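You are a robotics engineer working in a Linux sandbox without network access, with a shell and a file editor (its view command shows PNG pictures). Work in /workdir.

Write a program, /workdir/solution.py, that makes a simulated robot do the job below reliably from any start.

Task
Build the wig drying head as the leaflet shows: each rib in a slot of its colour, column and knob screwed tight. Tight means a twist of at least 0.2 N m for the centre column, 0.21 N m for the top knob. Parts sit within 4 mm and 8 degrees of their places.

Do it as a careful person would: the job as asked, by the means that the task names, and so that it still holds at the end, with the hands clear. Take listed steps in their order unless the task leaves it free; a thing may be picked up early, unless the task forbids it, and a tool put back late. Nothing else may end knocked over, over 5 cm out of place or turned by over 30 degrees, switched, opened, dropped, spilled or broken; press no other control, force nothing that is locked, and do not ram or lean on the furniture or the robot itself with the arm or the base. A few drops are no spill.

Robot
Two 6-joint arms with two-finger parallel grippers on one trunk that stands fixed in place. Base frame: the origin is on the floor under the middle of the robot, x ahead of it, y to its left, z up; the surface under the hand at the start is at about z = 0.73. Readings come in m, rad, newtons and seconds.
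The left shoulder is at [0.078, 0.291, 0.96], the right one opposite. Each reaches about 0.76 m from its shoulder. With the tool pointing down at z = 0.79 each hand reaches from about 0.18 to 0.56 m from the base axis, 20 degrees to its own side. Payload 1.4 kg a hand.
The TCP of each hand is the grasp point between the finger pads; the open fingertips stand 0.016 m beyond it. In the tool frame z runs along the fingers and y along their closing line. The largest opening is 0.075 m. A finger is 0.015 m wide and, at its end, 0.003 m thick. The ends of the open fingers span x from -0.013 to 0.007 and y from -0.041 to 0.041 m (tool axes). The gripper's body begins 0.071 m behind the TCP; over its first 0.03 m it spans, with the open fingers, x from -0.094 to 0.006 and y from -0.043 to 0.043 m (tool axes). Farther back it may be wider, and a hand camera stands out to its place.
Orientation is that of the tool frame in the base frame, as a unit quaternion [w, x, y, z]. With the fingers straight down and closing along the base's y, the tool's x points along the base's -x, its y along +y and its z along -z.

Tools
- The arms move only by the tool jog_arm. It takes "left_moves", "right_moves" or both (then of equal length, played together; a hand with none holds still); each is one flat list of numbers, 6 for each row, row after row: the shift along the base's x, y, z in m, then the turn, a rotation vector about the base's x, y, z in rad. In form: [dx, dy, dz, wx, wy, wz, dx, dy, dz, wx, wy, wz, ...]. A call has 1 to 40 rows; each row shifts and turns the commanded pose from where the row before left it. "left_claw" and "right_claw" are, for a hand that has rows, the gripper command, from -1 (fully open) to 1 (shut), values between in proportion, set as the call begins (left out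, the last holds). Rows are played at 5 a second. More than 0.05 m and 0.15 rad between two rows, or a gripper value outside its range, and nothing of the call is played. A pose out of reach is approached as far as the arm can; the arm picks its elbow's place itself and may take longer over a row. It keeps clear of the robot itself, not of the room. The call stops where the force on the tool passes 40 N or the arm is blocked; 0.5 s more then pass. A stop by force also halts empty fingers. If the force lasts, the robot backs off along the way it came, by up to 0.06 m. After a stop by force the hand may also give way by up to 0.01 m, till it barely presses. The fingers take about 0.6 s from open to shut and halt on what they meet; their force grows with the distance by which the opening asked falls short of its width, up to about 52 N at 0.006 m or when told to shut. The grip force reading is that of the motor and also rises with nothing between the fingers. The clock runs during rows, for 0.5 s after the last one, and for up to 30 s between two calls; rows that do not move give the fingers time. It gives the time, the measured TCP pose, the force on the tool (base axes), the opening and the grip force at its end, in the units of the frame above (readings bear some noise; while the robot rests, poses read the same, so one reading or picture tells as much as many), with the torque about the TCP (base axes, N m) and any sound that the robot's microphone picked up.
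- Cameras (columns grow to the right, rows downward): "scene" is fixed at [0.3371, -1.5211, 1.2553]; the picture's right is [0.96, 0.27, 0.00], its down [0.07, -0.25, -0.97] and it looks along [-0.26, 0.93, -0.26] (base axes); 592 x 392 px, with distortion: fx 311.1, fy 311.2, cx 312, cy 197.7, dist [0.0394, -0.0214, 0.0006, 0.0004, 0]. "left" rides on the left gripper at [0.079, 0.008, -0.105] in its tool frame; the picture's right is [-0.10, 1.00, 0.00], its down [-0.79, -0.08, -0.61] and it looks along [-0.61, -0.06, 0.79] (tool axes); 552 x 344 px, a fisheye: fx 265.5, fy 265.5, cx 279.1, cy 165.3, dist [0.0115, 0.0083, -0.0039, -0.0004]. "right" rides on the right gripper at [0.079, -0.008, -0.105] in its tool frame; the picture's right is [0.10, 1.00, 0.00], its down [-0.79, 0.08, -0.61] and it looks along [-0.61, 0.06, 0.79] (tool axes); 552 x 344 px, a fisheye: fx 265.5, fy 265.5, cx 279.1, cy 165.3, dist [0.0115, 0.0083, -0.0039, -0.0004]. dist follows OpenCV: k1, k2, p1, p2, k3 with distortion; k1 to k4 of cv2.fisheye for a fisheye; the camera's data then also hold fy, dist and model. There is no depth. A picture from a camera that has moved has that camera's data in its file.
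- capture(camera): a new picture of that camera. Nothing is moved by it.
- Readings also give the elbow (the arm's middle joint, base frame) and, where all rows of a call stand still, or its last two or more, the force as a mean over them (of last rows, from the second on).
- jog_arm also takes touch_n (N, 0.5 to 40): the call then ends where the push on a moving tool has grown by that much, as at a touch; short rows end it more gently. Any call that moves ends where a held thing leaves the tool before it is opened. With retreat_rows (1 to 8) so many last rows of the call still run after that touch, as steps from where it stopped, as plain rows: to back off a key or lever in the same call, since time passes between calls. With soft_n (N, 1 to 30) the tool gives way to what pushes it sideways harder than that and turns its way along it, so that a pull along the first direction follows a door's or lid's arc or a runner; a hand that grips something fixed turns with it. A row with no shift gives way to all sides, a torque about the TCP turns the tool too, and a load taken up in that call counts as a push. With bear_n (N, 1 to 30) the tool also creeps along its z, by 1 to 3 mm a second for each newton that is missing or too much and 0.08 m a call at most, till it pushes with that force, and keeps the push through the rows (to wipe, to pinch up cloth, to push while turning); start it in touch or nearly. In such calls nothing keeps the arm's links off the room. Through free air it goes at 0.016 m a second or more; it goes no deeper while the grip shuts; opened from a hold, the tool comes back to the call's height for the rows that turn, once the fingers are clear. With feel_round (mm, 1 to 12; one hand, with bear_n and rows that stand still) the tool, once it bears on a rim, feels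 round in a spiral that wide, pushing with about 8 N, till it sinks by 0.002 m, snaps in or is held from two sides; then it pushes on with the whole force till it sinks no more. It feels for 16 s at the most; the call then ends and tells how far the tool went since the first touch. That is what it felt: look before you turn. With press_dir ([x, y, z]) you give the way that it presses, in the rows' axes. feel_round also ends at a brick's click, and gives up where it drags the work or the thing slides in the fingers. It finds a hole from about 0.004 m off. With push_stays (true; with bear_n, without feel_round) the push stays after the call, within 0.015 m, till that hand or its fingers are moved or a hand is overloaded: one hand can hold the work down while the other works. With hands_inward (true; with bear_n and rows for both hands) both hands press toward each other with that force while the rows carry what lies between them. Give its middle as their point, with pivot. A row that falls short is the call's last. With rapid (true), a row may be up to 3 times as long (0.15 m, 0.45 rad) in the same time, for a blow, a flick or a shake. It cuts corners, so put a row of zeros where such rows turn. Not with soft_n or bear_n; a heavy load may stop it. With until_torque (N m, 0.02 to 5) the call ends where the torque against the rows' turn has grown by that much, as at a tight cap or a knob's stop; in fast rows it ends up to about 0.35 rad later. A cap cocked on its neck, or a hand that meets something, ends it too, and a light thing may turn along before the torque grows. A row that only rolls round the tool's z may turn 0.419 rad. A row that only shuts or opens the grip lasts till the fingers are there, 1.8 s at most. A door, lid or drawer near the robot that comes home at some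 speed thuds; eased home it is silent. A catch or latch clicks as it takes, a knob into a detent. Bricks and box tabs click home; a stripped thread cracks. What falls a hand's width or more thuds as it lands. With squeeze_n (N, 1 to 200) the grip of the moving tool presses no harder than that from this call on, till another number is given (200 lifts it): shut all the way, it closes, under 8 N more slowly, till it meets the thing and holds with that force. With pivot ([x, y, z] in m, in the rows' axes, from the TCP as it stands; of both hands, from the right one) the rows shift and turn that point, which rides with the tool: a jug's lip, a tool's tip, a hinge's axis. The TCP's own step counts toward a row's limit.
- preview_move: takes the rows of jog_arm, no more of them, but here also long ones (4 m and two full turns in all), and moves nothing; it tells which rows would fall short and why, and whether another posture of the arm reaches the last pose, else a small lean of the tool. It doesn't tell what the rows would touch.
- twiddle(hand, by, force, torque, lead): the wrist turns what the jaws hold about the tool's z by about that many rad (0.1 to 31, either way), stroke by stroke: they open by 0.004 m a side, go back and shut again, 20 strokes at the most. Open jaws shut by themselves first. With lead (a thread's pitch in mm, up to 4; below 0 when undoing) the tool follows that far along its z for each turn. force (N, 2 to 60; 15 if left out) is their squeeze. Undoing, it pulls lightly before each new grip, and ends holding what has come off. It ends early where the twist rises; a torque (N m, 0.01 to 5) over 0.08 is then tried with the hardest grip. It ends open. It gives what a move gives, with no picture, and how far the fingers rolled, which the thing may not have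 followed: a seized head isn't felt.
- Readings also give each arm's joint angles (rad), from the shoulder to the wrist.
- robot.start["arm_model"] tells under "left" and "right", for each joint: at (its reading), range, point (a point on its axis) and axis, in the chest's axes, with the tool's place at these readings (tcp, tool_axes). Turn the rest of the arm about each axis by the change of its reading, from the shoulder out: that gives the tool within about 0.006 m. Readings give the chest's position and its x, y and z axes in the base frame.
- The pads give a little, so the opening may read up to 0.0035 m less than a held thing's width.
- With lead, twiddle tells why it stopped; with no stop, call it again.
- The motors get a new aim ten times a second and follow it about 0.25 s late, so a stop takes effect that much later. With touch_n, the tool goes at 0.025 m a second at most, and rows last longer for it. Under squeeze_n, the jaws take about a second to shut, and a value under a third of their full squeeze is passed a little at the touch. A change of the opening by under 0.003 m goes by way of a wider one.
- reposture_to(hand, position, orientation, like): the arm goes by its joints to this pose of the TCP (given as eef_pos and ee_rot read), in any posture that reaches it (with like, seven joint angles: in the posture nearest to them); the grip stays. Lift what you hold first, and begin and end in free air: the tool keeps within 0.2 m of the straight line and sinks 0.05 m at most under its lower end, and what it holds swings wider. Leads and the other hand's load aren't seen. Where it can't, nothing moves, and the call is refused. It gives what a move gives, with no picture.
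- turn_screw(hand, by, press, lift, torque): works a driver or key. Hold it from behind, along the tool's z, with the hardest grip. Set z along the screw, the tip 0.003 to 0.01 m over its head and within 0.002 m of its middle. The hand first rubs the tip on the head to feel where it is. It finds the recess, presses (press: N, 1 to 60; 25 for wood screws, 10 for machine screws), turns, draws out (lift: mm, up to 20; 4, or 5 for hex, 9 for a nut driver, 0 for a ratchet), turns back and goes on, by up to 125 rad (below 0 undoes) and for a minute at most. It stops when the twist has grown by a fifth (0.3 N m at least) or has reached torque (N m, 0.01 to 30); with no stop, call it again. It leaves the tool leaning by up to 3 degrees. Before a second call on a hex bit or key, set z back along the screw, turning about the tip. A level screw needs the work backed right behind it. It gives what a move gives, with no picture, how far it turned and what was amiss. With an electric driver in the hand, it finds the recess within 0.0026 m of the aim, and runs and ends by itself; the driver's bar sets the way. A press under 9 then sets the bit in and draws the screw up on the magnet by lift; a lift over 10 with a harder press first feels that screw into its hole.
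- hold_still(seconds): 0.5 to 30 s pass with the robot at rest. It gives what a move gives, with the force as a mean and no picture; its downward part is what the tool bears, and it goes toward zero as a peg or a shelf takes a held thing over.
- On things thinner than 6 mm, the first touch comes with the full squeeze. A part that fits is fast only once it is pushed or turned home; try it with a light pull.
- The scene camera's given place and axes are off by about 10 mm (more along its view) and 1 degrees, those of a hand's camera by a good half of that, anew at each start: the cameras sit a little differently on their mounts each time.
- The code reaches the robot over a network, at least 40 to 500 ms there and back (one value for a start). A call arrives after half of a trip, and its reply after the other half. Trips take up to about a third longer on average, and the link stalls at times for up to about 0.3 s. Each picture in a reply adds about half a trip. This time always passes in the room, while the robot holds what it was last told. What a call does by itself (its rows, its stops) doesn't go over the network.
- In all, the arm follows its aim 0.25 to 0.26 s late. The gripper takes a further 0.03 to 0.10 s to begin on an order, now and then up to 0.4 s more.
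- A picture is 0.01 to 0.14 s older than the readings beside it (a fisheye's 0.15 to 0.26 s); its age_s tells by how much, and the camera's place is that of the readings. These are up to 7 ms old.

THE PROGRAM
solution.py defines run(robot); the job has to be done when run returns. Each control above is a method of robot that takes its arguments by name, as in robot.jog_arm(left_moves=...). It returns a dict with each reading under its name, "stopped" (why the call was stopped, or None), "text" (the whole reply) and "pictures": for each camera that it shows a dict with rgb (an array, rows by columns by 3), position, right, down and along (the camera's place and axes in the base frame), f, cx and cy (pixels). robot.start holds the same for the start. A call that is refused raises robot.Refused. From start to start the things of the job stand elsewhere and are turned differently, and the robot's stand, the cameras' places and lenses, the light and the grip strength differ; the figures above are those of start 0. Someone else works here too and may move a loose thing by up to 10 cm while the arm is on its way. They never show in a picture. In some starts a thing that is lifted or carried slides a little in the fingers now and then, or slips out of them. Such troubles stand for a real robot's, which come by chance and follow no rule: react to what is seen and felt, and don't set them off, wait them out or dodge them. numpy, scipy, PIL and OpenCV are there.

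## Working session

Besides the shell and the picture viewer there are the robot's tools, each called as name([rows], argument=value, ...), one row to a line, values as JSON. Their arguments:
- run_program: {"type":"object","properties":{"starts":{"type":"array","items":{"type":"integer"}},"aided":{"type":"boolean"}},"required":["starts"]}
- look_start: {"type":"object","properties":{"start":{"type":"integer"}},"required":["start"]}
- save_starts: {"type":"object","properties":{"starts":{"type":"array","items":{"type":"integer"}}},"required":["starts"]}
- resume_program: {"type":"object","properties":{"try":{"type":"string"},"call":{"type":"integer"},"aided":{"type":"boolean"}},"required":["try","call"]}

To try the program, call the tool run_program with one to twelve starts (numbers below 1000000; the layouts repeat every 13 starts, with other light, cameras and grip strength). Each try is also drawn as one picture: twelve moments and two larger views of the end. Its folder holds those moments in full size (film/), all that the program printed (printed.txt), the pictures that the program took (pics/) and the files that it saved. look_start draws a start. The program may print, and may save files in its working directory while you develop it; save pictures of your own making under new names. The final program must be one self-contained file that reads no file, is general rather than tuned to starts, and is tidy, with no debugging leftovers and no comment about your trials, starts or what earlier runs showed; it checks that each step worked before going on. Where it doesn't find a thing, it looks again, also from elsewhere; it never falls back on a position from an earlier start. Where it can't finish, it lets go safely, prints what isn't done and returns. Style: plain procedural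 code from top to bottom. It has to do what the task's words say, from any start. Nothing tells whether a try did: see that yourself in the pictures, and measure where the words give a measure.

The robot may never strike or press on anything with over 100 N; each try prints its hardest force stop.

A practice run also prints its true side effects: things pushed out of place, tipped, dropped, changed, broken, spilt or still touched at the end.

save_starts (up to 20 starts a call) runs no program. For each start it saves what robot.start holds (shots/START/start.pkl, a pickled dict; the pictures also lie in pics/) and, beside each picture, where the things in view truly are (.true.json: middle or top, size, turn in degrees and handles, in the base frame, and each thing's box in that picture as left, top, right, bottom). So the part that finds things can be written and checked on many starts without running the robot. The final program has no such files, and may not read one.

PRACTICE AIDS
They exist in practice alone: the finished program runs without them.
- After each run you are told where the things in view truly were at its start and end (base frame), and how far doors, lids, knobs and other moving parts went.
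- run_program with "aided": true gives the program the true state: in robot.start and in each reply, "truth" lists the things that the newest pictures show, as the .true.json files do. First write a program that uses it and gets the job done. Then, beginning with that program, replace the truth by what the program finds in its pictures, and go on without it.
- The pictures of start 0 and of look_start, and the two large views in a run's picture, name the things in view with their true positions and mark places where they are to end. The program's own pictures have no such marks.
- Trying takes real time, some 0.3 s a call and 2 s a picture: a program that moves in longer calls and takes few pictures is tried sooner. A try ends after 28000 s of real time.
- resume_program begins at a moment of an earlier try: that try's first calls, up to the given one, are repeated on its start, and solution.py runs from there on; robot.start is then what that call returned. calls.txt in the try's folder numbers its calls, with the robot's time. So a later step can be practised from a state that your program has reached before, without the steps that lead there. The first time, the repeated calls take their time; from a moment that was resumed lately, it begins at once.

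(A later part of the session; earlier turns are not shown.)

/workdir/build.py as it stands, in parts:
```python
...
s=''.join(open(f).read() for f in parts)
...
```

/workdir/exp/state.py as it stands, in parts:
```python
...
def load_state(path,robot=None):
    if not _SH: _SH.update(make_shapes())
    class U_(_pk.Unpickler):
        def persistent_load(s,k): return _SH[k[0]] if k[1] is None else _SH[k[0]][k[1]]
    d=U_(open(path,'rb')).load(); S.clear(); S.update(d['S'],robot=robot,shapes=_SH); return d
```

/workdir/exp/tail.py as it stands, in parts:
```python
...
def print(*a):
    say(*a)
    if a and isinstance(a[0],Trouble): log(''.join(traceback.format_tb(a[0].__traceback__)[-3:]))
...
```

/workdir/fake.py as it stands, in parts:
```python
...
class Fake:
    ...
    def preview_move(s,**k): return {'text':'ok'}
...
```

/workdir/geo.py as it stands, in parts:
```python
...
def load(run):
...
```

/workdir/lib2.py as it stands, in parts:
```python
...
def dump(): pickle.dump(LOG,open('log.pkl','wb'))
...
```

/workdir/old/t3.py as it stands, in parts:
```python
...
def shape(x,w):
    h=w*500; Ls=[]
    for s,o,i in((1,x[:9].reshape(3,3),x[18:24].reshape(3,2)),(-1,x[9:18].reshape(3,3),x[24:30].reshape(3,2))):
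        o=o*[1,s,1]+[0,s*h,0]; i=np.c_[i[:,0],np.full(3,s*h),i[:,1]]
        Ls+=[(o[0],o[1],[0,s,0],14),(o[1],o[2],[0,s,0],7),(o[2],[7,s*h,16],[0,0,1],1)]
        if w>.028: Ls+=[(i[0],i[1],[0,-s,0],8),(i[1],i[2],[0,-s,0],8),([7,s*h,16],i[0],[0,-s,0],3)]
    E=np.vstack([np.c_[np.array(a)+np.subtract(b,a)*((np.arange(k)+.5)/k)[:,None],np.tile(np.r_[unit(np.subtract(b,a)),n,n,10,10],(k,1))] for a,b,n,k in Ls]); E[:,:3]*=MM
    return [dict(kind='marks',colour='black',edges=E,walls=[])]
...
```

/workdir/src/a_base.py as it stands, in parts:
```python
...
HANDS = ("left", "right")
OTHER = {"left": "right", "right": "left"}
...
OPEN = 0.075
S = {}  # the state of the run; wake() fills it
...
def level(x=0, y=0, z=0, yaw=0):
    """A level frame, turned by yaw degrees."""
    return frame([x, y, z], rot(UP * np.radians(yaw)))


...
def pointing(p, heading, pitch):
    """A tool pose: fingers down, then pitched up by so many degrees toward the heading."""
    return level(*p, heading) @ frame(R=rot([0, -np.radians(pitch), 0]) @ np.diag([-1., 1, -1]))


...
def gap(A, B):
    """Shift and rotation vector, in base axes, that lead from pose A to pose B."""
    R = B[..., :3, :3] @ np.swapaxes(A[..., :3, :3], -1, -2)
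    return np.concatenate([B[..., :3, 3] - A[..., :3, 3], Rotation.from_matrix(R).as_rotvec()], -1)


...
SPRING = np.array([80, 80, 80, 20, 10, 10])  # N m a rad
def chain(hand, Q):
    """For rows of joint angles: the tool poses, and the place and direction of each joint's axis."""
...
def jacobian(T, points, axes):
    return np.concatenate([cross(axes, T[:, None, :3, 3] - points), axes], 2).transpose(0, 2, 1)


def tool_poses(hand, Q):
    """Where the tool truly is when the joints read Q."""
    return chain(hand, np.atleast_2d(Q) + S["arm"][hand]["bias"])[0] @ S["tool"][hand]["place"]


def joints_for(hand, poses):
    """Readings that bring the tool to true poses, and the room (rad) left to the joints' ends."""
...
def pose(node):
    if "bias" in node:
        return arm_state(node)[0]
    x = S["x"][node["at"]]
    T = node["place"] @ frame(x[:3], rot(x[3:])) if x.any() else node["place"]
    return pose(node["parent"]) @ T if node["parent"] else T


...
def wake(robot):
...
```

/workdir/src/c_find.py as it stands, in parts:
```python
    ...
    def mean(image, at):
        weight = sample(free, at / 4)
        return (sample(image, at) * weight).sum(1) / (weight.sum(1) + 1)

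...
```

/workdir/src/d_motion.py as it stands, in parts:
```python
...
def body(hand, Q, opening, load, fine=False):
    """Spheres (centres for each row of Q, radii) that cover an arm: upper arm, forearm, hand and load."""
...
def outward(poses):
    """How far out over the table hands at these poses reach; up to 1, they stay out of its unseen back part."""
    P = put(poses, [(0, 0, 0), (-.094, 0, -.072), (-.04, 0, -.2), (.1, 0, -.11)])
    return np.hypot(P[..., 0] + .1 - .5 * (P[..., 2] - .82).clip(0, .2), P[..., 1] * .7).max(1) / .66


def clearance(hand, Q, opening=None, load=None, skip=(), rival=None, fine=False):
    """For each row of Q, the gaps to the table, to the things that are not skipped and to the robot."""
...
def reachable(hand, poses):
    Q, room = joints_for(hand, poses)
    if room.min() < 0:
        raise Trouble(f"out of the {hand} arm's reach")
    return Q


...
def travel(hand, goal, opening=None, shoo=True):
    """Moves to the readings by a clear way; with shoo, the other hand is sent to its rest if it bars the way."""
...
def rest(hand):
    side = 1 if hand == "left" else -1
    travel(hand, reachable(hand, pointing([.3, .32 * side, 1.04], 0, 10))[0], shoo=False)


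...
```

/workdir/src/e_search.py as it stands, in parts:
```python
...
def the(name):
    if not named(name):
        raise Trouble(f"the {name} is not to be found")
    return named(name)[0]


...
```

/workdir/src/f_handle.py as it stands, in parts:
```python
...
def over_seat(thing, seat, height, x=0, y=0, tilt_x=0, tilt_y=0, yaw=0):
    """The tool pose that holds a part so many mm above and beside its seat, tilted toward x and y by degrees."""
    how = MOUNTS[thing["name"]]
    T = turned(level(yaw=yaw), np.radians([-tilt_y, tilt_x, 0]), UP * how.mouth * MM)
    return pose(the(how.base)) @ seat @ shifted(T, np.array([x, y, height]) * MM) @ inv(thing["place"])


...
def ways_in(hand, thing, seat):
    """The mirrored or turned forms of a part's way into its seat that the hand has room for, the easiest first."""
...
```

```bash
cd /workdir && grep -h "would meet" runs/03[0-3]*/log.txt | sed -E 's/.*(the (arm|hand|tool)[^;|]*would meet[^;|)]*).*/\1/' | sort | uniq -c; grep "would meet" runs/03[2-3]*/log.txt | sed -E 's/ +/ /g; s/runs.0//; s/.log.txt//' | cut -c1-330; grep -l "preview_move" *.py exp/* old/* 2>/dev/null
```

```text
     11 the arm would meet the other arm
     13 the arm would meet the robot's body
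33_start109: 17 53 jog_arm r 26 [388.6 -49.4 792.9] F [ 5.6 1.8 -1.6] op 49.1 right hand out of reach, approached as far as the arm can: row 10 (row 10: the arm would meet the other arm; short by 0.012 m and 0.105 rad) | right joints allow a turn about the tool's z of: [3.491, 0.0]
33_start110: 200 453 jog_arm r 26 [ 334.6 -123.1 944.9] F [0.7 1.5 0.6] op 75.0 right hand out of reach, approached as far as the arm can: row 9 (row 9: the arm would meet the other arm; short by 0.02 m and 0.07 rad) | right joints allow a turn about the tool's z of: [1.92, 0.0]
33_start110: 201 454 jog_arm r 3 [ 333.7 -124. 943. ] F [0.5 1.2 1. ] op 75.0 right hand out of reach, approached as far as the arm can: row 1 (row 1: the arm would meet the other arm; short by 0.012 m and 0.035 rad) | right joints allow a turn about the tool's z of: [1.92, 0.0]
33_start110: 216 487 jog_arm r 34 [275. -70.2 910.4] F [1.5 3.8 0. ] op 21.2 right hand out of reach, approached as far as the arm can: row 6 (row 6: the arm would meet the other arm; short by 0.004 m and 0.035 rad) | right joints allow a turn about the tool's z of: [1.396, -2.793]
33_start110: 364 836 jog_arm r 22 [ 230.7 -184. 791.3] F [ 1.6 -1.4 -0.6] op 74.8 right hand out of reach, approached as far as the arm can: row 12 (row 12: the arm would meet the other arm; short by 0.012 m and 0.14 rad) | right joints allow a turn about the tool's z of: [2.793, -0.349]
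33_start110: 365 836 jog_arm r 3 [ 231. -184.3 791.2] F [2.6 1.3 0.8] op 74.8 right hand out of reach, approached as far as the arm can: row 1 (row 1: the arm would meet the robot's body; short by 0.009 m and 0.017 rad) | right joints allow a turn about the tool's z of: [2.618, 0.0]
33_start113: 355 771 jog_arm l 5 [292.2 -27.6 888.6] F [-2.4 1.6 2.2] op 4.5 left hand out of reach, approached as far as the arm can: row 4 (row 4: the arm would meet the other arm; short by 0.005 m and 0.017 rad) | left joints allow a turn about the tool's z of: [1.047, 0.0]
33_start113: 375 804 jog_arm l 5 [291.6 -24. 888.5] F [-3.1 4.5 0.8] op 4.5 left hand out of reach, approached as far as the arm can: row 4 (row 4: the arm would meet the other arm; short by 0.004 m and 0.017 rad) | left joints allow a turn about the tool's z of: [1.047, 0.0]
33_start113: 396 840 jog_arm l 5 [293.8 -26.6 887. ] F [-4.1 4.8 1.2] op 4.5 left hand out of reach, approached as far as the arm can: row 4 (row 4: the arm would meet the other arm; short by 0.005 m and 0.017 rad) | left joints allow a turn about the tool's z of: [1.047, 0.0]
33_start114: 427 931 jog_arm r 28 [ 176.6 -314.5 934.7] F [ 0.8 -0.1 0.7] op 74.9 right hand out of reach, approached as far as the arm can: row 11 (row 11: the arm would meet the robot's body; short by 0.004 m and 0.035 rad) | right joints allow a turn about the tool's z of: [2.618, -0.175]
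33_start114: 428 933 jog_arm r 14 [ 240.2 -206.1 893.7] F [2.9 0.7 1.1] op 74.9 right hand out of reach, approached as far as the arm can: row 7 (row 7: the arm would meet the robot's body; short by 0.02 m and 0.122 rad) | right joints allow a turn about the tool's z of: [0.0, -2.094]
33_start114: 429 934 jog_arm r 10 [ 240.2 -206.1 893.7] F [1.8 1.2 1.5] op 74.9 right hand out of reach, approached as far as the arm can: row 1 (row 1: the arm would meet the robot's body; short by 0.021 m and 0.14 rad) | right joints allow a turn about the tool's z of: [0.0, -2.094]
33_start114: 430 935 jog_arm r 10 [ 240.1 -206.2 893.6] F [2.3 1. 1.1] op 74.9 right hand out of reach, approached as far as the arm can: row 1 (row 1: the arm would meet the robot's body; short by 0.014 m and 0.14 rad) | right joints allow a turn about the tool's z of: [0.0, -2.094]
33_start114: 431 936 jog_arm r 6 [ 240.1 -206.2 893.6] F [1.7 1.7 1.5] op 74.9 right hand out of reach, approached as far as the arm can: row 1 (row 1: the arm would meet the robot's body; short by 0.025 m and 0.14 rad) | right joints allow a turn about the tool's z of: [0.0, -2.094]
33_start114: 432 937 jog_arm r 6 [ 240.1 -206.2 893.5] F [1.3 1.2 2.3] op 74.9 right hand out of reach, approached as far as the arm can: row 1 (row 1: the arm would meet the robot's body; short by 0.026 m and 0.14 rad) | right joints allow a turn about the tool's z of: [0.0, -2.094]
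33_start114: 433 938 jog_arm r 9 [ 240. -206.2 893.5] F [2.1 1. 1. ] op 74.9 right hand out of reach, approached as far as the arm can: row 1 (row 1: the arm would meet the robot's body; short by 0.017 m and 0.14 rad) | right joints allow a turn about the tool's z of: [0.0, -2.094]
33_start114: 434 940 jog_arm r 9 [ 240. -206.3 893.5] F [1.1 0.7 0.6] op 74.9 right hand out of reach, approached as far as the arm can: row 1 (row 1: the arm would meet the robot's body; short by 0.015 m and 0.14 rad) | right joints allow a turn about the tool's z of: [0.0, -2.094]
33_start119: 415 871 jog_arm l 5 [298.6 -37.4 888.5] F [-1.5 -1.3 3. ] op 4.4 left hand out of reach, approached as far as the arm can: row 4 (row 4: the arm would meet the other arm; short by 0.004 m and 0.017 rad) | left joints allow a turn about the tool's z of: [1.047, 0.0] | stops so far: 1, the hardest at 43 N
33_start119: 434 898 jog_arm l 5 [299.1 -37.5 886.9] F [-2.6 3.7 1.1] op 4.4 left hand out of reach, approached as far as the arm can: row 3 (row 3: the arm would meet the other arm; short by 0.005 m and 0.017 rad) | left joints allow a turn about the tool's z of: [1.047, 0.0] | stops so far: 1, the hardest at 43 N
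33_start119: 453 924 jog_arm l 5 [297.5 -36.9 888.4] F [-2.5 2.2 2.9] op 4.4 left hand out of reach, approached as far as the arm can: row 3 (row 3: the arm would meet the other arm; short by 0.004 m and 0.017 rad) | left joints allow a turn about the tool's z of: [1.047, 0.0] | stops so far: 1, the hardest at 43 N
fake.py
lib2.py
solution.py
exp/e2.py
exp/tail.py
```

```bash
cd /workdir && cat fake.py; cat smoke.py; cat exp/state.py
```

```text
"""planner test: kinematic fake robot, perfect knowledge"""
exec(open("/workdir/dev.py").read())
import traceback
class Fake:
    class Refused(Exception): pass
    def __init__(s,start): s.start=start; s.clock=0; s.calls=0; s.looks=0; s.open={h:.075 for h in HANDS}; s.width=None
    def preview_move(s,**k): return {'text':'ok'}
    def jog_arm(s,**k):
        s.calls+=1; r={'stopped':None,'text':''}
        for h in HANDS:
            a=S['arm'][h]; q=a['q']
            if h+'_moves' in k:
                rows=np.reshape(k[h+'_moves'],(-1,6)); s.clock+=len(rows)*.2+.8
                m=3 if k.get('rapid') else 1; assert norm(rows[:,:3],axis=1).max()<=.05*m and norm(rows[:,3:],axis=1).max()<=.15*m
                q=a['goal']
            if h+'_claw' in k:
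                s.open[h]=(1-k[h+'_claw'])/2*OPEN or s.width-.001
            T=chain(h,q[None])[0][0]; x,y,z,w=Rotation.from_matrix(T[:3,:3]).as_quat()
            s.turns=getattr(s,'turns',0)+(k.get('squeeze_n',200)<200); r[h+'_torque']=[0,0,.5*(s.turns>10)]
            r.update({h+'_joint angles':np.insert(q,2,0),h+'_eef_pos':T[:3,3],h+'_ee_rot':[w,x,y,z],h+'_opening':s.open[h]})
        return r
def look(hand):
    S['robot'].looks+=1
    for t in S['things']: t['support']=1
    S['P']=S['P']*.3
    return dict(blind_view(hand),edges=[dict(node=t,weight=np.ones(1),support=1) for t in S['things']])
def read_post(v):
    f=the('foot'); f['shape']=[f['shape'][0],S['shapes']['post'][0],f['shape'][2]]; f['read']=True
_fw=find_way
def find_way(*a):
    t=time.time(); w=_fw(*a)
    if time.time()-t>1.5 or len(w)>3: print('      way %.1f s'%(time.time()-t),len(w))
    return w
_ci=close_in
def close_in(hand,thing,grip,width):
    S['robot'].width=width; T=pose(thing)@grip; q=joints_for(hand,T)
    print('   take',hand[0],thing['name'],'at',(grip[:3,3]*1e3).round(),'pitch %.0f head %.0f'%(np.degrees(np.arccos(-T[2,2])),np.degrees(np.arctan2(T[1,2]-T[1,0],T[0,2]-T[0,0]))),T[:3,3],'room',q[1],flush=True)
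    _ci(hand,thing,grip,width)
_ls=longest_stroke
def longest_stroke(t,o):
    r=_ls(t,o); S['robot'].width=o-.022; S['robot'].turns=0; print('   stroke',r[0],r[1][[0,-1]],r[2]); return r
_ti=thread_in
def thread_in(hand,thing,seat):
    base=the(MOUNTS[thing['name']].base); print('   ways',len(ways_in(hand,thing,seat)))
    T=over_seat(thing,seat,0); q=joints_for(hand,T); o=pose(S['camera'][OTHER[hand]])[:3,3]-pose(thing)[:3,3]
    print('   put ',hand[0],'slot %.0f'%yaw_of(pose(base)@seat),'pitch %.0f head %.0f'%(np.degrees(np.arccos(-T[2,2])),np.degrees(np.arctan2(T[1,2]-T[1,0],T[0,2]-T[0,0]))),'room',q[1],'gaps',clearance(hand,q[0],load=np.zeros((0,3)),fine=True)[0]*1e3,'eye',o*1e3,flush=True)
    _ti(hand,thing,seat)
_ca=caught
def caught(h):
    low=pose(S['tool'][h]); _ca(h); glide(h,[low]); return True
def setup(k):
    s=pickle.load(open(f'shots/{k}/start.pkl','rb')); R=Fake(s); wake(R); tr=truth_of(k)
    add_=[(n,T) for n,T in tr if n not in BULGE and n!='holder']
    if not any(n=='knob' for n,_ in add_): add_.append(('knob',level(.18,.42,TABLE)))
    if not any(n=='sleeve' for n,_ in add_): add_.append(('sleeve',level(.22,.30,TABLE)))
    for n,T in add_:
        t=new_thing(n,S['table'],inv(pose(S['table']))@T,[1,1,0],[0,0,1]); t.update(proof=[0,0],known=True); S['things'].append(t)
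    for side in (1,-1):
        ribs=[(n,T) for n,T in tr if n in BULGE and T[1,3]*side>.1*side]
        assert len(ribs)==4,(k,side,len(ribs))
        H=level(*np.mean([T[:2,3] for _,T in ribs],0),TABLE,yaw_of(ribs[0][1]))@level(.004)
        h=new_thing('holder',S['table'],inv(pose(S['table']))@H,[1,1,0],[0,0,1]); h.update(proof=[0,0],read=True,known=True); S['things'].append(h)
        S['things']+=[new_thing(n,h,inv(H)@T,.4,1) for n,T in ribs]
    return R
def prebuilt(yaw=None):
    f=the('foot'); read_post(None)
    bearing = np.degrees(np.arctan2(*(WORKPLACE - S["arm"]["left"]["base"][:2])[::-1])); y=yaw_of(pose(f)); y+=(bearing - y) % 45 - 22.5
    f['place']=level(*WORKPLACE,0,y if yaw is None else yaw)
    for n in ('dish','sleeve','hub','column'): attach(the(n),f,free_seats(n)[0],1,1); the(n)['seated']=True
    for h in HANDS: S['arm'][h].update(dict.fromkeys(('q','aim','goal'),reachable(h, pointing([.3, .32 * (1 if h=='left' else -1), 1.04], 0, 10))[0]))
if __name__=='__main__':
  for k in map(int,sys.argv[1:]):
    R=setup(k); t0=time.time(); PRE=os.environ.get('PRE')
    if PRE: prebuilt()
    try:
        for st in STEPS[6 if PRE else 0:]:
            t1=time.time(); c=R.clock; do(st); print(k,st,'cpu %.1f sim %.0f'%(time.time()-t1,R.clock-c),flush=True)
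    except Trouble as e: print('TROUBLE',k,st,e); print(''.join(traceback.format_tb(e.__traceback__)[-4:]))
    print('total',k,'cpu %.0f sim %.0f calls %d looks %d'%(time.time()-t0,R.clock,R.calls,R.looks))
"""runs solution.py's tail offline: kinematic robot, pictures replayed from a run"""
import sys,os,pickle,glob,runpy,numpy as np
os.makedirs('/tmp/smoke',exist_ok=True); os.chdir('/tmp/smoke')
G=runpy.run_path('/workdir/solution.py'); g=G['run'].__globals__
pics=[pickle.load(open(f,'rb')) for f in sorted(glob.glob('/workdir/runs/028_start9/pic_*.pkl'))[:6]]
class R:
    class Refused(Exception): pass
    start=pickle.load(open('/workdir/shots/9/start.pkl','rb')); n=0
    def capture(s,camera):
        if not pics: raise RuntimeError('smoke test over')
        p,t=pics.pop(0); return {'pictures':{camera:p},'truth':t}
    def jog_arm(s,**k):
        r={'stopped':None,'text':'','clock':1}
        for h in g['HANDS']:
            a=g['S']['arm'][h]; q=a['goal']; T=g['chain'](h,q[None])[0][0]; x,y,z,w=g['Rotation'].from_matrix(T[:3,:3]).as_quat()
            r.update({h+'_joint angles':np.insert(q,2,0),h+'_eef_pos':T[:3,3],h+'_ee_rot':[w,x,y,z],h+'_opening':.075,h+'_ft_force':[0,0,0],h+'_torque':[0,0,0],h+'_finger_force':0})
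        return r
G['run'](R()); print(open('log.txt').read()[:1500])
import pickle as _pk
def save_state(path,**more):
    ids={id(p):(n,i) for n,sh in S['shapes'].items() for i,p in enumerate(sh)}
    ids.update({id(sh):(n,None) for n,sh in S['shapes'].items()})
    class P_(_pk.Pickler):
        def persistent_id(s,o): return ids.get(id(o))
    with open(path,'wb') as f: P_(f).dump(dict(S={k:v for k,v in S.items() if k not in('robot','shapes','reply')},**more))
_SH={}
def load_state(path,robot=None):
    if not _SH: _SH.update(make_shapes())
    class U_(_pk.Unpickler):
        def persistent_load(s,k): return _SH[k[0]] if k[1] is None else _SH[k[0]][k[1]]
    d=U_(open(path,'rb')).load(); S.clear(); S.update(d['S'],robot=robot,shapes=_SH); return d
```

```bash
cd /workdir && cp -r src old/src_033 && cat > exp/probe.py <<'EOF'
import pickle,re,time
def run(robot):
    wake(robot); dice=np.random.default_rng(int(robot.start['left_eef_pos'][0]*1e5)); data=[]; t0=time.time()
    for h in HANDS: rest(h)
    def targets(hand,n,rival):
        side=1 if hand=='left' else -1
        lo,hi=([.15,-.15,.76,-180,-50,-90],[.5,.5,1.1,180,100,90]) if rival is None else ([.15,-.3,.8,-150,-30,-90],[.55,.3,1.15,150,100,90])
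        T=np.array([pointing([s[0],s[1]*side,s[2]],s[3],s[4])@level(yaw=s[5]) for s in dice.uniform(lo,hi,(n,6))])
        Q,room=joints_for(hand,T); return Q[room>.04]
    def probe(hand,q):
        a=S['arm'][hand]; s=1-(1-np.linspace(0,1,41))**1.6; Q=a['aim']+(q-a['aim'])*s[:,None]
        T=chain(hand,Q)[0]; rows=gap(T[:-1],T[1:]); rows=np.diff(np.cumsum(rows,0).round(4),axis=0,prepend=0)
        try: text=robot.preview_move(**{hand+'_moves':rows.ravel().tolist()})['text']
        except robot.Refused as e: text='REF '+str(e)
        data.append((hand,Q,S['arm'][OTHER[hand]]['aim'].copy(),text))
    for hand in HANDS:
        Q=targets(hand,9000,None); g=clearance(hand,Q)[:,2]; Q=Q[(g<.035)&(g>-.04)]
        for q in Q[:220]: probe(hand,q)
    for k in range(14):
        hand=HANDS[k%2]; o=OTHER[hand]
        try:
            rest(hand); Q=targets(o,1500,1); T=tool_poses(o,Q); c=clearance(o,Q,rival=S['arm'][hand]['q'])
            Q=Q[(c[:,0]>.19)&(c[:,2]>.045)&(np.abs(T[:,1,3])<.15)&(outward(T)<1)]
            global_things=S['things']; travel(o,Q[0])
        except Exception as e: print(e); continue
        Q=targets(hand,2500,1); g=clearance(hand,Q,rival=S['arm'][o]['q'])[:,2]; g0=clearance(hand,Q)[:,2]
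        for q in Q[(g<.03)&(g>-.06)&(g0>.04)][:40]: probe(hand,q)
    pickle.dump((robot.start,data),open('probe.pkl','wb')); print(len(data),time.time()-t0, data[0][3], data[-1][3])
EOF
python3 build.py exp/probe.py; grep -n "S\[\"things\"\]\|S\['things'\]" exp/probe.py | head -2; sed -n 1,40p build.py
```

```text
2052 lines
24:            global_things=S['things']; travel(o,Q[0])
import glob,sys
parts=sorted(glob.glob('/workdir/src/[a-y]_*.py'))
s=''.join(open(f).read() for f in parts)
for tail in sys.argv[1:]: s+='\n'+open(tail).read()
open('/workdir/solution.py','w').write(s)
compile(s,'solution.py','exec'); print(len(s.split('\n')),'lines')
```

run_program(starts=[0,1,2,3], aided=true)

```text
start 0: the program ran to its end; ended at 122 s after 456 calls; force stops 0; side effects: none; picture: runs/034_start0/film.png
truly, at the start (base frame, m): iron foot middle [0.476, 0.07, 0.786], turned -19.0 degrees; drip dish middle [0.254, 0.158, 0.739], turned -55.0 degrees; neck sleeve middle [0.234, 0.305, 0.75], turned -81.0 degrees; slotted hub middle [0.471, -0.155, 0.743], turned -39.0 degrees; narrow rib middle [0.359, 0.293, 0.8], turned 20.0 degrees; medium rib middle [0.332, 0.379, 0.8], turned 20.0 degrees; wide rib middle [0.352, 0.339, 0.8], turned 20.0 degrees; medium rib middle [0.379, 0.252, 0.8], turned 20.0 degrees; narrow rib middle [0.721, -0.094, 0.8], turned 43.0 degrees; medium rib middle [0.693, -0.058, 0.8], turned 43.0 degrees; wide rib middle [0.789, -0.153, 0.8], turned 43.0 degrees; medium rib middle [0.755, -0.124, 0.8], turned 43.0 degrees; crown ring middle [0.66, -0.273, 0.736], turned -22.0 degrees; centre column middle [0.519, -0.297, 0.791], turned -68.0 degrees; top knob middle [0.177, 0.419, 0.739], turned -21.0 degrees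; rib holder middle [0.358, 0.317, 0.739], turned -70.0 degrees
truly, at the end (base frame, m): iron foot middle [0.476, 0.07, 0.786], turned -19.0 degrees; drip dish middle [0.254, 0.158, 0.739], turned -55.0 degrees; neck sleeve middle [0.234, 0.305, 0.75], turned -81.0 degrees; slotted hub middle [0.471, -0.155, 0.743], turned -39.0 degrees; narrow rib middle [0.359, 0.293, 0.8], turned 20.0 degrees; medium rib middle [0.332, 0.379, 0.8], turned 20.0 degrees; wide rib middle [0.352, 0.339, 0.8], turned 20.0 degrees; medium rib middle [0.379, 0.252, 0.8], turned 20.0 degrees; narrow rib middle [0.721, -0.094, 0.8], turned 43.0 degrees; medium rib middle [0.693, -0.058, 0.8], turned 43.0 degrees; wide rib middle [0.789, -0.153, 0.8], turned 43.0 degrees; medium rib middle [0.755, -0.124, 0.8], turned 43.0 degrees; crown ring middle [0.66, -0.273, 0.736], turned -22.0 degrees; centre column middle [0.519, -0.297, 0.791], turned -68.0 degrees; top knob middle [0.177, 0.419, 0.739], turned -21.0 degrees; rib holder middle [0.358, 0.317, 0.739], turned -70.0 degrees
index 0 is out of bounds for axis 0 with size 0
index 0 is out of bounds for axis 0 with size 0
index 0 is out of bounds for axis 0 with size 0
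index 0 is out of bounds for axis 0 with size 0
index 0 is out of bounds for axis 0 with size 0
index 0 is out of bounds for axis 0 with size 0
index 0 is out of bounds for axis 0 with size 0
index 0 is out of bounds for axis 0 with size 0
index 0 is out of bounds for axis 0 with size 0
index 0 is out of bounds for axis 0 with size 0
index 0 is out of bounds for axis 0 with size 0
index 0 is out of bounds for axis 0 with size 0
index 0 is out of bounds for axis 0 with size 0
index 0 is out of bounds for axis 0 with size 0
440 203.68905591964722 every row is in reach right hand would fall short: row 27, 28, 29, 30, 31, 32, 33, 34, 35, 36, 37, 38, 39 (row 27: the arm would meet the robot's body; short by 0.009 m and 0.035 rad; no clear posture reaches the last pose from here; it does with the tool turned by [-0.209, 0.471, 0.052] rad about the base axes)

start 1: the program ran to its end; ended at 179 s after 456 calls; force stops 0; side effects: none; picture: runs/034_start1/film.png
truly, at the start (base frame, m): iron foot middle [0.47, 0.065, 0.786], turned -55.0 degrees; drip dish middle [0.254, 0.158, 0.739], turned -55.0 degrees; neck sleeve middle [0.222, 0.279, 0.75], turned -91.0 degrees; slotted hub middle [0.474, -0.155, 0.743], turned -52.0 degrees; narrow rib middle [0.405, 0.355, 0.8], turned 15.0 degrees; medium rib middle [0.387, 0.443, 0.8], turned 15.0 degrees; wide rib middle [0.404, 0.401, 0.8], turned 15.0 degrees; medium rib middle [0.422, 0.313, 0.8], turned 15.0 degrees; narrow rib middle [0.674, -0.104, 0.8], turned 36.0 degrees; medium rib middle [0.651, -0.064, 0.8], turned 36.0 degrees; wide rib middle [0.735, -0.17, 0.8], turned 36.0 degrees; medium rib middle [0.705, -0.137, 0.8], turned 36.0 degrees; crown ring middle [0.675, -0.329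, 0.736], turned -25.0 degrees; centre column middle [0.533, -0.342, 0.791], turned -38.0 degrees; top knob middle [0.219, 0.353, 0.739], turned -38.0 degrees; rib holder middle [0.407, 0.379, 0.739], turned -75.0 degrees
truly, at the end (base frame, m): iron foot middle [0.47, 0.065, 0.786], turned -55.0 degrees; drip dish middle [0.254, 0.158, 0.739], turned -55.0 degrees; neck sleeve middle [0.222, 0.279, 0.75], turned -91.0 degrees; slotted hub middle [0.474, -0.155, 0.743], turned -52.0 degrees; narrow rib middle [0.405, 0.355, 0.8], turned 15.0 degrees; medium rib middle [0.387, 0.443, 0.8], turned 15.0 degrees; wide rib middle [0.404, 0.401, 0.8], turned 15.0 degrees; medium rib middle [0.422, 0.313, 0.8], turned 15.0 degrees; narrow rib middle [0.674, -0.104, 0.8], turned 36.0 degrees; medium rib middle [0.651, -0.064, 0.8], turned 36.0 degrees; wide rib middle [0.735, -0.17, 0.8], turned 36.0 degrees; medium rib middle [0.705, -0.137, 0.8], turned 36.0 degrees; crown ring middle [0.675, -0.329, 0.736], turned -25.0 degrees; centre column middle [0.533, -0.342, 0.791], turned -38.0 degrees; top knob middle [0.219, 0.353, 0.739], turned -38.0 degrees; rib holder middle [0.407, 0.379, 0.739], turned -75.0 degrees
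index 0 is out of bounds for axis 0 with size 0
index 0 is out of bounds for axis 0 with size 0
index 0 is out of bounds for axis 0 with size 0
index 0 is out of bounds for axis 0 with size 0
index 0 is out of bounds for axis 0 with size 0
index 0 is out of bounds for axis 0 with size 0
index 0 is out of bounds for axis 0 with size 0
index 0 is out of bounds for axis 0 with size 0
index 0 is out of bounds for axis 0 with size 0
index 0 is out of bounds for axis 0 with size 0
index 0 is out of bounds for axis 0 with size 0
index 0 is out of bounds for axis 0 with size 0
index 0 is out of bounds for axis 0 with size 0
index 0 is out of bounds for axis 0 with size 0
440 242.80427074432373 left hand would fall short: row 32, 33 (row 32: the arm would meet the robot's body; short by 0.003 m and 0.052 rad; no clear posture reaches the last pose from here) every row is in reach

start 2: the program ran to its end; ended at 101 s after 456 calls; force stops 0; side effects: none; picture: runs/034_start2/film.png
truly, at the start (base frame, m): iron foot middle [0.483, 0.034, 0.786], turned -93.0 degrees; drip dish middle [0.254, 0.158, 0.739], turned -55.0 degrees; neck sleeve middle [0.2, 0.288, 0.75], turned -57.0 degrees; slotted hub middle [0.473, -0.158, 0.743], turned -56.0 degrees; narrow rib middle [0.365, 0.289, 0.8], turned 27.0 degrees; medium rib middle [0.329, 0.372, 0.8], turned 27.0 degrees; wide rib middle [0.353, 0.334, 0.8], turned 27.0 degrees; medium rib middle [0.389, 0.251, 0.8], turned 27.0 degrees; narrow rib middle [0.653, -0.11, 0.8], turned 42.0 degrees; medium rib middle [0.626, -0.073, 0.8], turned 42.0 degrees; wide rib middle [0.721, -0.17, 0.8], turned 42.0 degrees; medium rib middle [0.687, -0.14, 0.8], turned 42.0 degrees; crown ring middle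 [0.714, -0.309, 0.736], turned -24.0 degrees; centre column middle [0.542, -0.311, 0.791], turned -22.0 degrees; top knob middle [0.273, 0.465, 0.739], turned -85.0 degrees; rib holder middle [0.362, 0.313, 0.739], turned -63.0 degrees
truly, at the end (base frame, m): iron foot middle [0.483, 0.034, 0.786], turned -93.0 degrees; drip dish middle [0.254, 0.158, 0.739], turned -55.0 degrees; neck sleeve middle [0.2, 0.288, 0.75], turned -57.0 degrees; slotted hub middle [0.473, -0.158, 0.743], turned -56.0 degrees; narrow rib middle [0.365, 0.289, 0.8], turned 27.0 degrees; medium rib middle [0.329, 0.372, 0.8], turned 27.0 degrees; wide rib middle [0.353, 0.334, 0.8], turned 27.0 degrees; medium rib middle [0.389, 0.251, 0.8], turned 27.0 degrees; narrow rib middle [0.653, -0.11, 0.8], turned 42.0 degrees; medium rib middle [0.626, -0.073, 0.8], turned 42.0 degrees; wide rib middle [0.721, -0.17, 0.8], turned 42.0 degrees; medium rib middle [0.687, -0.14, 0.8], turned 42.0 degrees; crown ring middle [0.714, -0.309, 0.736], turned -24.0 degrees; centre column middle [0.542, -0.311, 0.791], turned -22.0 degrees; top knob middle [0.273, 0.465, 0.739], turned -85.0 degrees; rib holder middle [0.362, 0.313, 0.739], turned -63.0 degrees
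index 0 is out of bounds for axis 0 with size 0
index 0 is out of bounds for axis 0 with size 0
index 0 is out of bounds for axis 0 with size 0
index 0 is out of bounds for axis 0 with size 0
index 0 is out of bounds for axis 0 with size 0
index 0 is out of bounds for axis 0 with size 0
index 0 is out of bounds for axis 0 with size 0
index 0 is out of bounds for axis 0 with size 0
index 0 is out of bounds for axis 0 with size 0
index 0 is out of bounds for axis 0 with size 0
index 0 is out of bounds for axis 0 with size 0
index 0 is out of bounds for axis 0 with size 0
index 0 is out of bounds for axis 0 with size 0
index 0 is out of bounds for axis 0 with size 0
440 197.1933274269104 every row is in reach right hand would fall short: row 30, 31, 32, 33, 34, 35 (row 30: the arm would meet the robot's body; short by 0.003 m and 0.017 rad; no clear posture reaches the last pose from here)

start 3: the program ran to its end; ended at 612 s after 1030 calls; force stops 0; side effects: none; picture: runs/034_start3/film.png
truly, at the start (base frame, m): iron foot middle [0.47, 0.065, 0.786], turned -55.0 degrees; drip dish middle [0.254, 0.158, 0.739], turned -55.0 degrees; neck sleeve middle [0.279, 0.298, 0.75], turned -91.0 degrees; slotted hub middle [0.497, -0.158, 0.743], turned -67.0 degrees; narrow rib middle [0.395, 0.331, 0.8], turned 5.0 degrees; medium rib middle [0.391, 0.421, 0.8], turned 5.0 degrees; wide rib middle [0.4, 0.376, 0.8], turned 5.0 degrees; medium rib middle [0.404, 0.286, 0.8], turned 5.0 degrees; narrow rib middle [0.693, -0.122, 0.8], turned 47.0 degrees; medium rib middle [0.664, -0.088, 0.8], turned 47.0 degrees; wide rib middle [0.766, -0.175, 0.8], turned 47.0 degrees; medium rib middle [0.73, -0.149, 0.8], turned 47.0 degrees;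 crown ring middle [0.603, -0.322, 0.736], turned -51.0 degrees; centre column middle [0.507, -0.323, 0.791], turned -79.0 degrees; top knob middle [0.256, 0.357, 0.739], turned -33.0 degrees; rib holder middle [0.4, 0.354, 0.739], turned -85.0 degrees
truly, at the end (base frame, m): iron foot middle [0.47, 0.065, 0.786], turned -55.0 degrees; drip dish middle [0.254, 0.158, 0.739], turned -55.0 degrees; neck sleeve middle [0.279, 0.298, 0.75], turned -91.0 degrees; slotted hub middle [0.497, -0.158, 0.743], turned -67.0 degrees; narrow rib middle [0.395, 0.331, 0.8], turned 5.0 degrees; medium rib middle [0.391, 0.421, 0.8], turned 5.0 degrees; wide rib middle [0.4, 0.376, 0.8], turned 5.0 degrees; medium rib middle [0.404, 0.286, 0.8], turned 5.0 degrees; narrow rib middle [0.693, -0.122, 0.8], turned 47.0 degrees; medium rib middle [0.664, -0.088, 0.8], turned 47.0 degrees; wide rib middle [0.766, -0.175, 0.8], turned 47.0 degrees; medium rib middle [0.73, -0.149, 0.8], turned 47.0 degrees; crown ring middle [0.603, -0.322, 0.736], turned -51.0 degrees; centre column middle [0.507, -0.323, 0.791], turned -79.0 degrees; top knob middle [0.256, 0.357, 0.739], turned -33.0 degrees; rib holder middle [0.4, 0.354, 0.739], turned -85.0 degrees
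1000 740.6108887195587 every row is in reach every row is in reach
```

```bash
cd /workdir && python3 build.py >/dev/null && cat > p1.py <<'EOF'
exec(open("/workdir/dev.py").read())
import re,glob
class R: pass
rows=[]
for f in sorted(glob.glob('runs/034_*/probe.pkl')):
    start,data=pickle.load(open(f,'rb')); r=R(); r.start=start; wake(r)
    for hand,Q,rv,text in data:
        m=re.search(r'\(row (\d+): ([^;]*); short by ([\d.]+) m and ([\d.]+)',text)
        if m: k=int(m[1]); why=m[2]
        else: k=41; why='ok'
        rows.append((f,hand,Q,rv,k,why,m and float(m[3])))
from collections import Counter
print(Counter(r[5] for r in rows))
# features for last free row and first blocked row
def feats(hand,Q):
    c,rad=body(hand,Q,OPEN,np.zeros((0,3)))
    T,j,_=chain(hand,Q)
    side=1 if hand=='left' else -1
    return c*[1,side,1],rad
out=[]
last=None
for f,hand,Q,rv,k,why,short in rows:
    if f!=last: start=pickle.load(open(f,'rb'))[0]; r=R(); r.start=start; wake(r); last=f
    c,rad=feats(hand,Q); g=clearance(hand,Q)[:,2]; g2=clearance(hand,Q,rival=rv)[:,2]
    out.append(dict(hand=hand,Q=Q,c=c.astype('f4'),g=g,g2=g2,k=k,why=why,short=short,rv=rv,f=f))
pickle.dump((out,rad),open('/tmp/probe_all.pkl','wb'))
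b=[o for o in out if 'body' in o['why']]
print('gap at first blocked row',np.percentile([o['g'][o['k']]*1e3 for o in b],[0,5,25,50,75,95,100]))
print('min gap on free rows',np.percentile([o['g'][:o['k']].min()*1e3 for o in out if o['why']=='ok'],[0,5,25,50,75,95,100]))
b=[o for o in out if 'other' in o['why']]
print('other: gap at first blocked row',np.percentile([o['g2'][o['k']]*1e3 for o in b],[0,5,25,50,75,95,100]))
print(out[0]['c'][0,:22]*1e3)
EOF
python3 p1.py
```

```text
Counter({'ok': 1427, "the arm would meet the robot's body": 623, 'the arm would meet the other arm': 270})
gap at first blocked row [-30.02 -17.3   -5.22   0.     0.    18.19  41.24]
min gap on free rows [-36.77  -9.83   4.1   19.3   32.47  81.87  84.27]
other: gap at first blocked row [-60.94 -45.2  -36.67 -28.75 -19.3   -7.38  18.23]
[[  60.12  300.08  889.  ]
 [  60.12  300.08  939.  ]
 [  80.06  301.65  959.9 ]
 [  76.49  301.37  997.45]
 [  72.93  301.09 1034.99]
 [  69.37  300.82 1072.54]
 [  65.8   300.54 1110.08]
 [  62.24  300.26 1147.63]
 [  58.68  299.98 1185.17]
 [  55.11  299.7  1222.72]
 [  89.94  302.56 1231.49]
 [ 124.77  305.42 1240.26]
 [ 159.6   308.28 1249.02]
 [ 194.42  311.13 1257.79]
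 [ 229.25  313.99 1266.56]
 [ 264.08  316.85 1275.33]
 [ 298.91  319.71 1284.1 ]
 [ 324.42  321.83 1250.86]
 [ 349.93  323.95 1217.63]
 [ 268.67  320.8  1197.56]
 [ 232.54  320.77 1171.22]
 [ 197.1   328.68 1134.79]]
```

```bash
cd /workdir && cat > p2.py <<'EOF'
import pickle,numpy as np
from numpy.linalg import norm
from scipy.optimize import minimize
np.set_printoptions(precision=0,suppress=True,linewidth=200)
out,rad=pickle.load(open('/tmp/probe_all.pkl','rb'))
B=np.array([o['c'][o['k']] for o in out if 'body' in o['why']])*1e3
sh=np.array([o['short'] for o in out if 'body' in o['why']])*1e3
Fr=[]
for o in out:
    k=o['k']; idx=[i for i in range(k) if o['g'][i]<.045]
    Fr+=[o['c'][i] for i in idx[::-2]]
Fr=np.array(Fr)*1e3; print(B.shape,Fr.shape)
groups={'fore':slice(12,16),'wrist':slice(16,19),'s19':slice(19,20),'s20':slice(20,21),'cam':slice(21,22),'body':slice(22,70),'fing':slice(70,None)}
def obst(c):
    d={}
    d['plate']=norm(np.maximum(np.abs(c-[0,0,830])-[165,430,27],0),axis=-1)
    d['trunk']=np.hypot(c[...,0],c[...,1])
    for k in (0,1,2,3,5,7): d['s%d'%k]=norm(c-c[:,k:k+1],axis=-1)
    return d
def table(c):
    d=obst(c); return {(o,g):d[o][:,s].min(1) for o in d for g,s in groups.items()}
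tb,tf=table(B),table(Fr)
print('smallest free distances (0.2%), and the number of blocked rows below it+4')
for o in obst(B[:1]):
    print('%6s'%o,' '.join('%s %3.0f/%3d'%(g,np.sort(tf[o,g])[3],np.sum(tb[o,g]<np.sort(tf[o,g])[3]+4)) for g in groups))
expl=np.any([tb[k]<np.sort(tf[k])[3]+4 for k in tb],0); print('explained',expl.mean())
for c,s in list(zip(B[~expl],sh[~expl]))[:25]: print(s,'wr',c[16],c[18],'s19',c[19],'cam',c[21],'tip',c[-1])
EOF
python3 p2.py
```

```text
(623, 190, 3) (10932, 190, 3)
smallest free distances (0.2%), and the number of blocked rows below it+4
 plate fore  79/  5 wrist  36/  3 s19   7/  3 s20   0/  2 cam   0/  9 body   0/183 fing   0/346
 trunk fore  72/  1 wrist  68/  0 s19  68/  0 s20  59/  0 cam  60/  3 body  23/  0 fing  49/  0
    s0 fore 153/  0 wrist 136/  0 s19 119/  0 s20  87/  0 cam  72/  4 body  66/  2 fing  56/  1
    s1 fore 128/  0 wrist 122/  0 s19  86/  0 s20  70/  2 cam  48/  0 body  44/  0 fing  50/  2
    s2 fore 101/  0 wrist  97/  0 s19  59/  0 s20  53/  1 cam  31/  0 body  23/  2 fing  26/  0
    s3 fore  83/  0 wrist  93/  0 s19  78/  2 s20  59/  1 cam  48/  4 body  32/  1 fing  28/  0
    s5 fore  56/  0 wrist 125/  0 s19 109/  0 s20  75/  0 cam  55/  1 body  83/  0 fing  69/  0
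    s7 fore  47/  0 wrist 184/  2 s19 154/  0 s20 117/  0 cam  91/  1 body 125/  0 fing 135/  0
explained 0.6468699839486356
2.0 wr [ 139.  485. 1135.] [ 140.  486. 1051.] s19 [ 168.  441. 1077.] cam [ 249.  392. 1065.] tip [204. 419. 984.]
6.0 wr [ 157.  174. 1017.] [206. 111. 990.] s19 [170. 100. 940.] cam [161.  37. 869.] tip [251.  52. 900.]
3.0 wr [241. 256. 995.] [301. 241. 939.] s19 [222. 249. 916.] cam [143. 219. 870.] tip [206. 150. 895.]
4.0 wr [  64.  433. 1167.] [  65.  469. 1091.] s19 [ 107.  434. 1106.] cam [ 201.  432. 1095.] tip [ 153.  468. 1020.]
3.0 wr [ 128.  190. 1147.] [ 151.  153. 1075.] s19 [ 153.  225. 1069.] cam [ 205.  291. 1023.] tip [134. 252. 972.]
5.0 wr [ 281.  292. 1048.] [309. 291. 969.] s19 [226. 289. 969.] cam [140. 314. 935.] tip [213. 322. 872.]
5.0 wr [ 164.  101. 1017.] [189.  52. 954.] s19 [153. 119. 922.] cam [151. 195. 865.] tip [214. 127. 840.]
5.0 wr [ 185.  356. 1047.] [248. 385. 999.] s19 [190. 389. 949.] cam [170. 421. 861.] tip [218. 337. 865.]
7.0 wr [ 197.   24. 1069.] [215. -12. 995.] s19 [221.  60. 988.] cam [272. 123. 937.] tip [195.  87. 892.]
4.0 wr [ 181.  391. 1139.] [ 204.  408. 1060.] s19 [ 167.  341. 1076.] cam [ 154.  248. 1059.] tip [215. 293. 999.]
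3.0 wr [ 133.  205. 1143.] [ 159.  171. 1070.] s19 [ 169.  231. 1073.] cam [ 245.  280. 1043.] tip [172. 276. 981.]
4.0 wr [ 152.  202. 1164.] [ 167.  185. 1084.] s19 [ 109.  214. 1061.] cam [ 64. 246. 983.] tip [160. 242. 977.]
3.0 wr [ 107.  254. 1188.] [ 146.  216. 1124.] s19 [ 118.  288. 1115.] cam [ 140.  374. 1081.] tip [ 120.  308. 1014.]
4.0 wr [277. 257. 988.] [308. 251. 910.] s19 [227. 271. 910.] cam [144. 283. 864.] tip [190. 201. 845.]
3.0 wr [261.  10. 969.] [261.   9. 885.] s19 [206.  64. 896.] cam [159. 141. 866.] tip [230. 111. 809.]
4.0 wr [ 244.  311. 1150.] [ 280.  313. 1074.] s19 [ 197.  308. 1071.] cam [ 113.  315. 1025.] tip [186. 281. 973.]
4.0 wr [ 252.  260. 1095.] [ 296.  250. 1025.] s19 [ 215.  257. 1008.] cam [142. 274. 949.] tip [225. 250. 906.]
4.0 wr [ 170.  220. 1160.] [ 195.  201. 1082.] s19 [ 182.  265. 1091.] cam [ 225.  345. 1064.] tip [ 157.  312. 1004.]
5.0 wr [ 214.  -66. 1059.] [ 229. -102.  984.] s19 [235. -27. 977.] cam [278.  40. 925.] tip [202.  -2. 883.]
4.0 wr [ 100.  327. 1152.] [ 165.  371. 1123.] s19 [ 128.  323. 1067.] cam [123. 280. 982.] tip [ 210.  314. 1007.]
3.0 wr [ 185.  253. 1189.] [ 221.  239. 1115.] s19 [ 164.  293. 1110.] cam [ 135.  370. 1063.] tip [ 126.  287. 1015.]
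7.0 wr [243. 129. 930.] [303.  72. 943.] s19 [252.  78. 889.] cam [180.  38. 841.] tip [231. -22. 897.]
6.0 wr [ 211.  416. 1061.] [243. 441. 988.] s19 [232. 379. 975.] cam [260. 310. 915.] tip [263. 400. 879.]
6.0 wr [ 144.  269. 1176.] [ 196.  251. 1113.] s19 [ 134.  298. 1093.] cam [ 102.  371. 1039.] tip [126. 290. 991.]
4.0 wr [200. 226. 950.] [274. 187. 958.] s19 [225. 170. 909.] cam [180.  97. 866.] tip [266. 106. 840.]
```

```bash
cd /workdir && cat >> p2.py <<'EOF'
print()
def fit():
    O=['s0','s1','s2','s3','s5','s7']; Gs=list(groups)
    pre=lambda c,t: (np.stack([np.stack([t[o,g] for g in Gs],1) for o in O],1), np.stack([t['trunk',g] for g in Gs],1), c[:,12:])
    pb,pf=pre(B,tb),pre(Fr,tf)
    gi=np.zeros(B.shape[1]-12,int)
    for i,g in enumerate(Gs): gi[np.arange(B.shape[1])[groups[g]]-12]=i
    def gaps(p,x):
        ro,rg,pl,tr=x[:6],np.r_[x[6:12],0],x[12:16],x[16]
        a=(p[0]-ro[:,None]-rg)[:,:,2:].reshape(len(p[0]),-1).min(1)
        e=np.abs(p[2]-np.float32([0,0,pl[3]]))-np.float32(pl[:3]); d=norm(np.maximum(e,0),axis=-1)+np.minimum(e.max(-1),0)
        return np.stack([a,(d-rg[gi]).min(1),(p[1]-rg-tr).min(1)],1)
    def loss(x):
        s=lambda z:1/(1+np.exp(-np.clip(z/2.5,-30,30)))
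        return s(gaps(pb,x).min(1)+2).sum()+.25*s(-gaps(pf,x).min(1)).sum()+1e-3*((x-x0)**2).sum()
    x0=np.array([45,45,45,40,40,40, 48,38,30,30,24,0, 165,430,27,830, 50.])
    r=minimize(loss,x0,method='Powell',options=dict(maxiter=4,xtol=.3,ftol=.01)); x=r.x; print(dict(zip(O+Gs[:6]+['px','py','ph','pz','trunk'],x.round())),loss(x0),r.fun)
    gb,gf=gaps(pb,x),gaps(pf,x); print(np.bincount(gb.argmin(1)))
    for k in range(3): print(k,np.percentile(gb.min(1)[gb.argmin(1)==k],[0,5,25,50,75,95,99,100]) if (gb.argmin(1)==k).any() else '', np.percentile(gf[:,k],[0,.1,.5,1,2,5]))
fit()
EOF
time python3 p2.py | tail -6
```

```text
{'s0': np.float64(51.0), 's1': np.float64(24.0), 's2': np.float64(1.0), 's3': np.float64(20.0), 's5': np.float64(27.0), 's7': np.float64(40.0), 'fore': np.float64(45.0), 'wrist': np.float64(48.0), 's19': np.float64(18.0), 's20': np.float64(20.0), 'cam': np.float64(15.0), 'body': np.float64(4.0), 'px': np.float64(165.0), 'py': np.float64(421.0), 'ph': np.float64(27.0), 'pz': np.float64(831.0), 'trunk': np.float64(12.0)} 559.6294881389875 471.46709409837155
[ 71 552]
0 [-9. 12. 20. 30. 37. 47. 50. 50.] [-4.  6. 12. 16. 21. 30.]
1 [-30. -14.  -9.  -5.  -1.   9.  26.  35.] [-38. -27. -13. -11.  -7.  -2.]
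2  [ 4. 10. 29. 40. 52. 73.]
real	1m57.445s
user	1m43.901s
sys	0m10.909s
```

```bash
cd /workdir && cat > p3.py <<'EOF'
exec(open("/workdir/dev.py").read())
import glob
for run,n in (('113',355),('119',415)):
    f=[x for x in sorted(glob.glob(f'runs/033_start{run}/look_*.pkl')) if int(x[-7:-4])<n][-1]
    load_state(f); hand='left'; thing=S['held'][hand]; ck=[x for x in sorted(glob.glob(f'runs/033_start{run}/ck_*.pkl')) if int(x[-7:-4])<n][-1]
    seat=load_state(ck)['args'][2]; load_state(f); thing=S['held'][hand]
    for way in ways_in(hand,thing,seat):
        Q=reachable(hand,[over_seat(thing,seat,*r[:6]) for r in way]); axes=(pose(the('hub'))@seat)[:3,:3]
        push=(way[:,6:]*[1,1,-1])@axes.T; A=np.array([q+p@jacobian(*chain(hand,q[None]))[0,:3]/SPRING for q,p in zip(Q,push)])
        rv=S['arm']['right']['q']
        print(run,thing['name'],clearance(hand,Q,rival=rv,load=np.zeros((0,3)))[:,2]*1e3,clearance(hand,A,rival=rv,load=np.zeros((0,3)))[:,2]*1e3, clearance(hand,Q)[:,2]*1e3)
    print((S['arm']['left']['aim']-S['arm']['left']['q'])*1e3,(S['arm']['right']['aim']-S['arm']['right']['q'])*1e3)
out,rad=pickle.load(open('/tmp/probe_all.pkl','rb'))
for o in sorted([o for o in out if 'other' in o['why']],key=lambda o:-o['g2'][o['k']])[:8]:
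    load_state(f); h=o['hand']; a,ra=body(h,o['Q'][o['k']],OPEN,np.zeros((0,3))); b,rb=body(OTHER[h],o['rv'],OPEN,np.zeros((0,3)))
    d=norm(a[0][:,None]-b[0],axis=-1)-ra[:,None]-rb; i,j=np.unravel_index(d.argmin(),d.shape); print(round(o['g2'][o['k']]*1e3),round(o['g'][o['k']]*1e3),i,j,round(d.min()*1e3),o['short'])
EOF
python3 p3.py
```

```text
113 purple [26.3  23.7  23.7  18.24 26.13 41.46 41.7 ] [26.3  23.7  19.84 13.69 21.47 39.31 38.69] [103.   103.01 103.01 105.    98.91 100.77 104.28]
113 purple [55.05 51.69 51.69 56.16 43.66 46.58 41.7 ] [55.05 51.69 49.91 57.99 45.96 45.74 38.69] [ 88.74  88.69  88.69  86.86  90.22  97.78 104.28]
[  7.98  18.91 -17.26  12.16   6.9   11.83] [  2.69   6.5    1.13  -5.98 -10.09  -5.53]
119 yellow [ 4.93  4.16  4.16 -0.93  7.6  25.02 30.87] [ 4.93  4.16  3.14 -3.81  5.47 22.85 27.96] [105.8  105.82 105.82 107.41 101.55 103.   106.66]
119 yellow [45.85 45.   45.   50.38 33.85 32.82 30.87] [45.85 45.   44.18 50.62 34.69 31.16 27.96] [ 90.91  90.89  90.89  88.91  92.71 100.31 106.66]
[  6.77  20.29 -18.77  11.99   8.25  10.62] [ 6.75 11.82 -3.63  2.39 -7.33 -5.57]
18 184 11 179 36 0.007
8 180 14 30 26 0.016
3 149 11 87 29 0.005
3 161 18 30 35 0.006
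2 104 11 24 26 0.004
2 180 14 30 19 0.009
-1 172 11 179 21 0.013
-2 181 30 18 30 0.01
```

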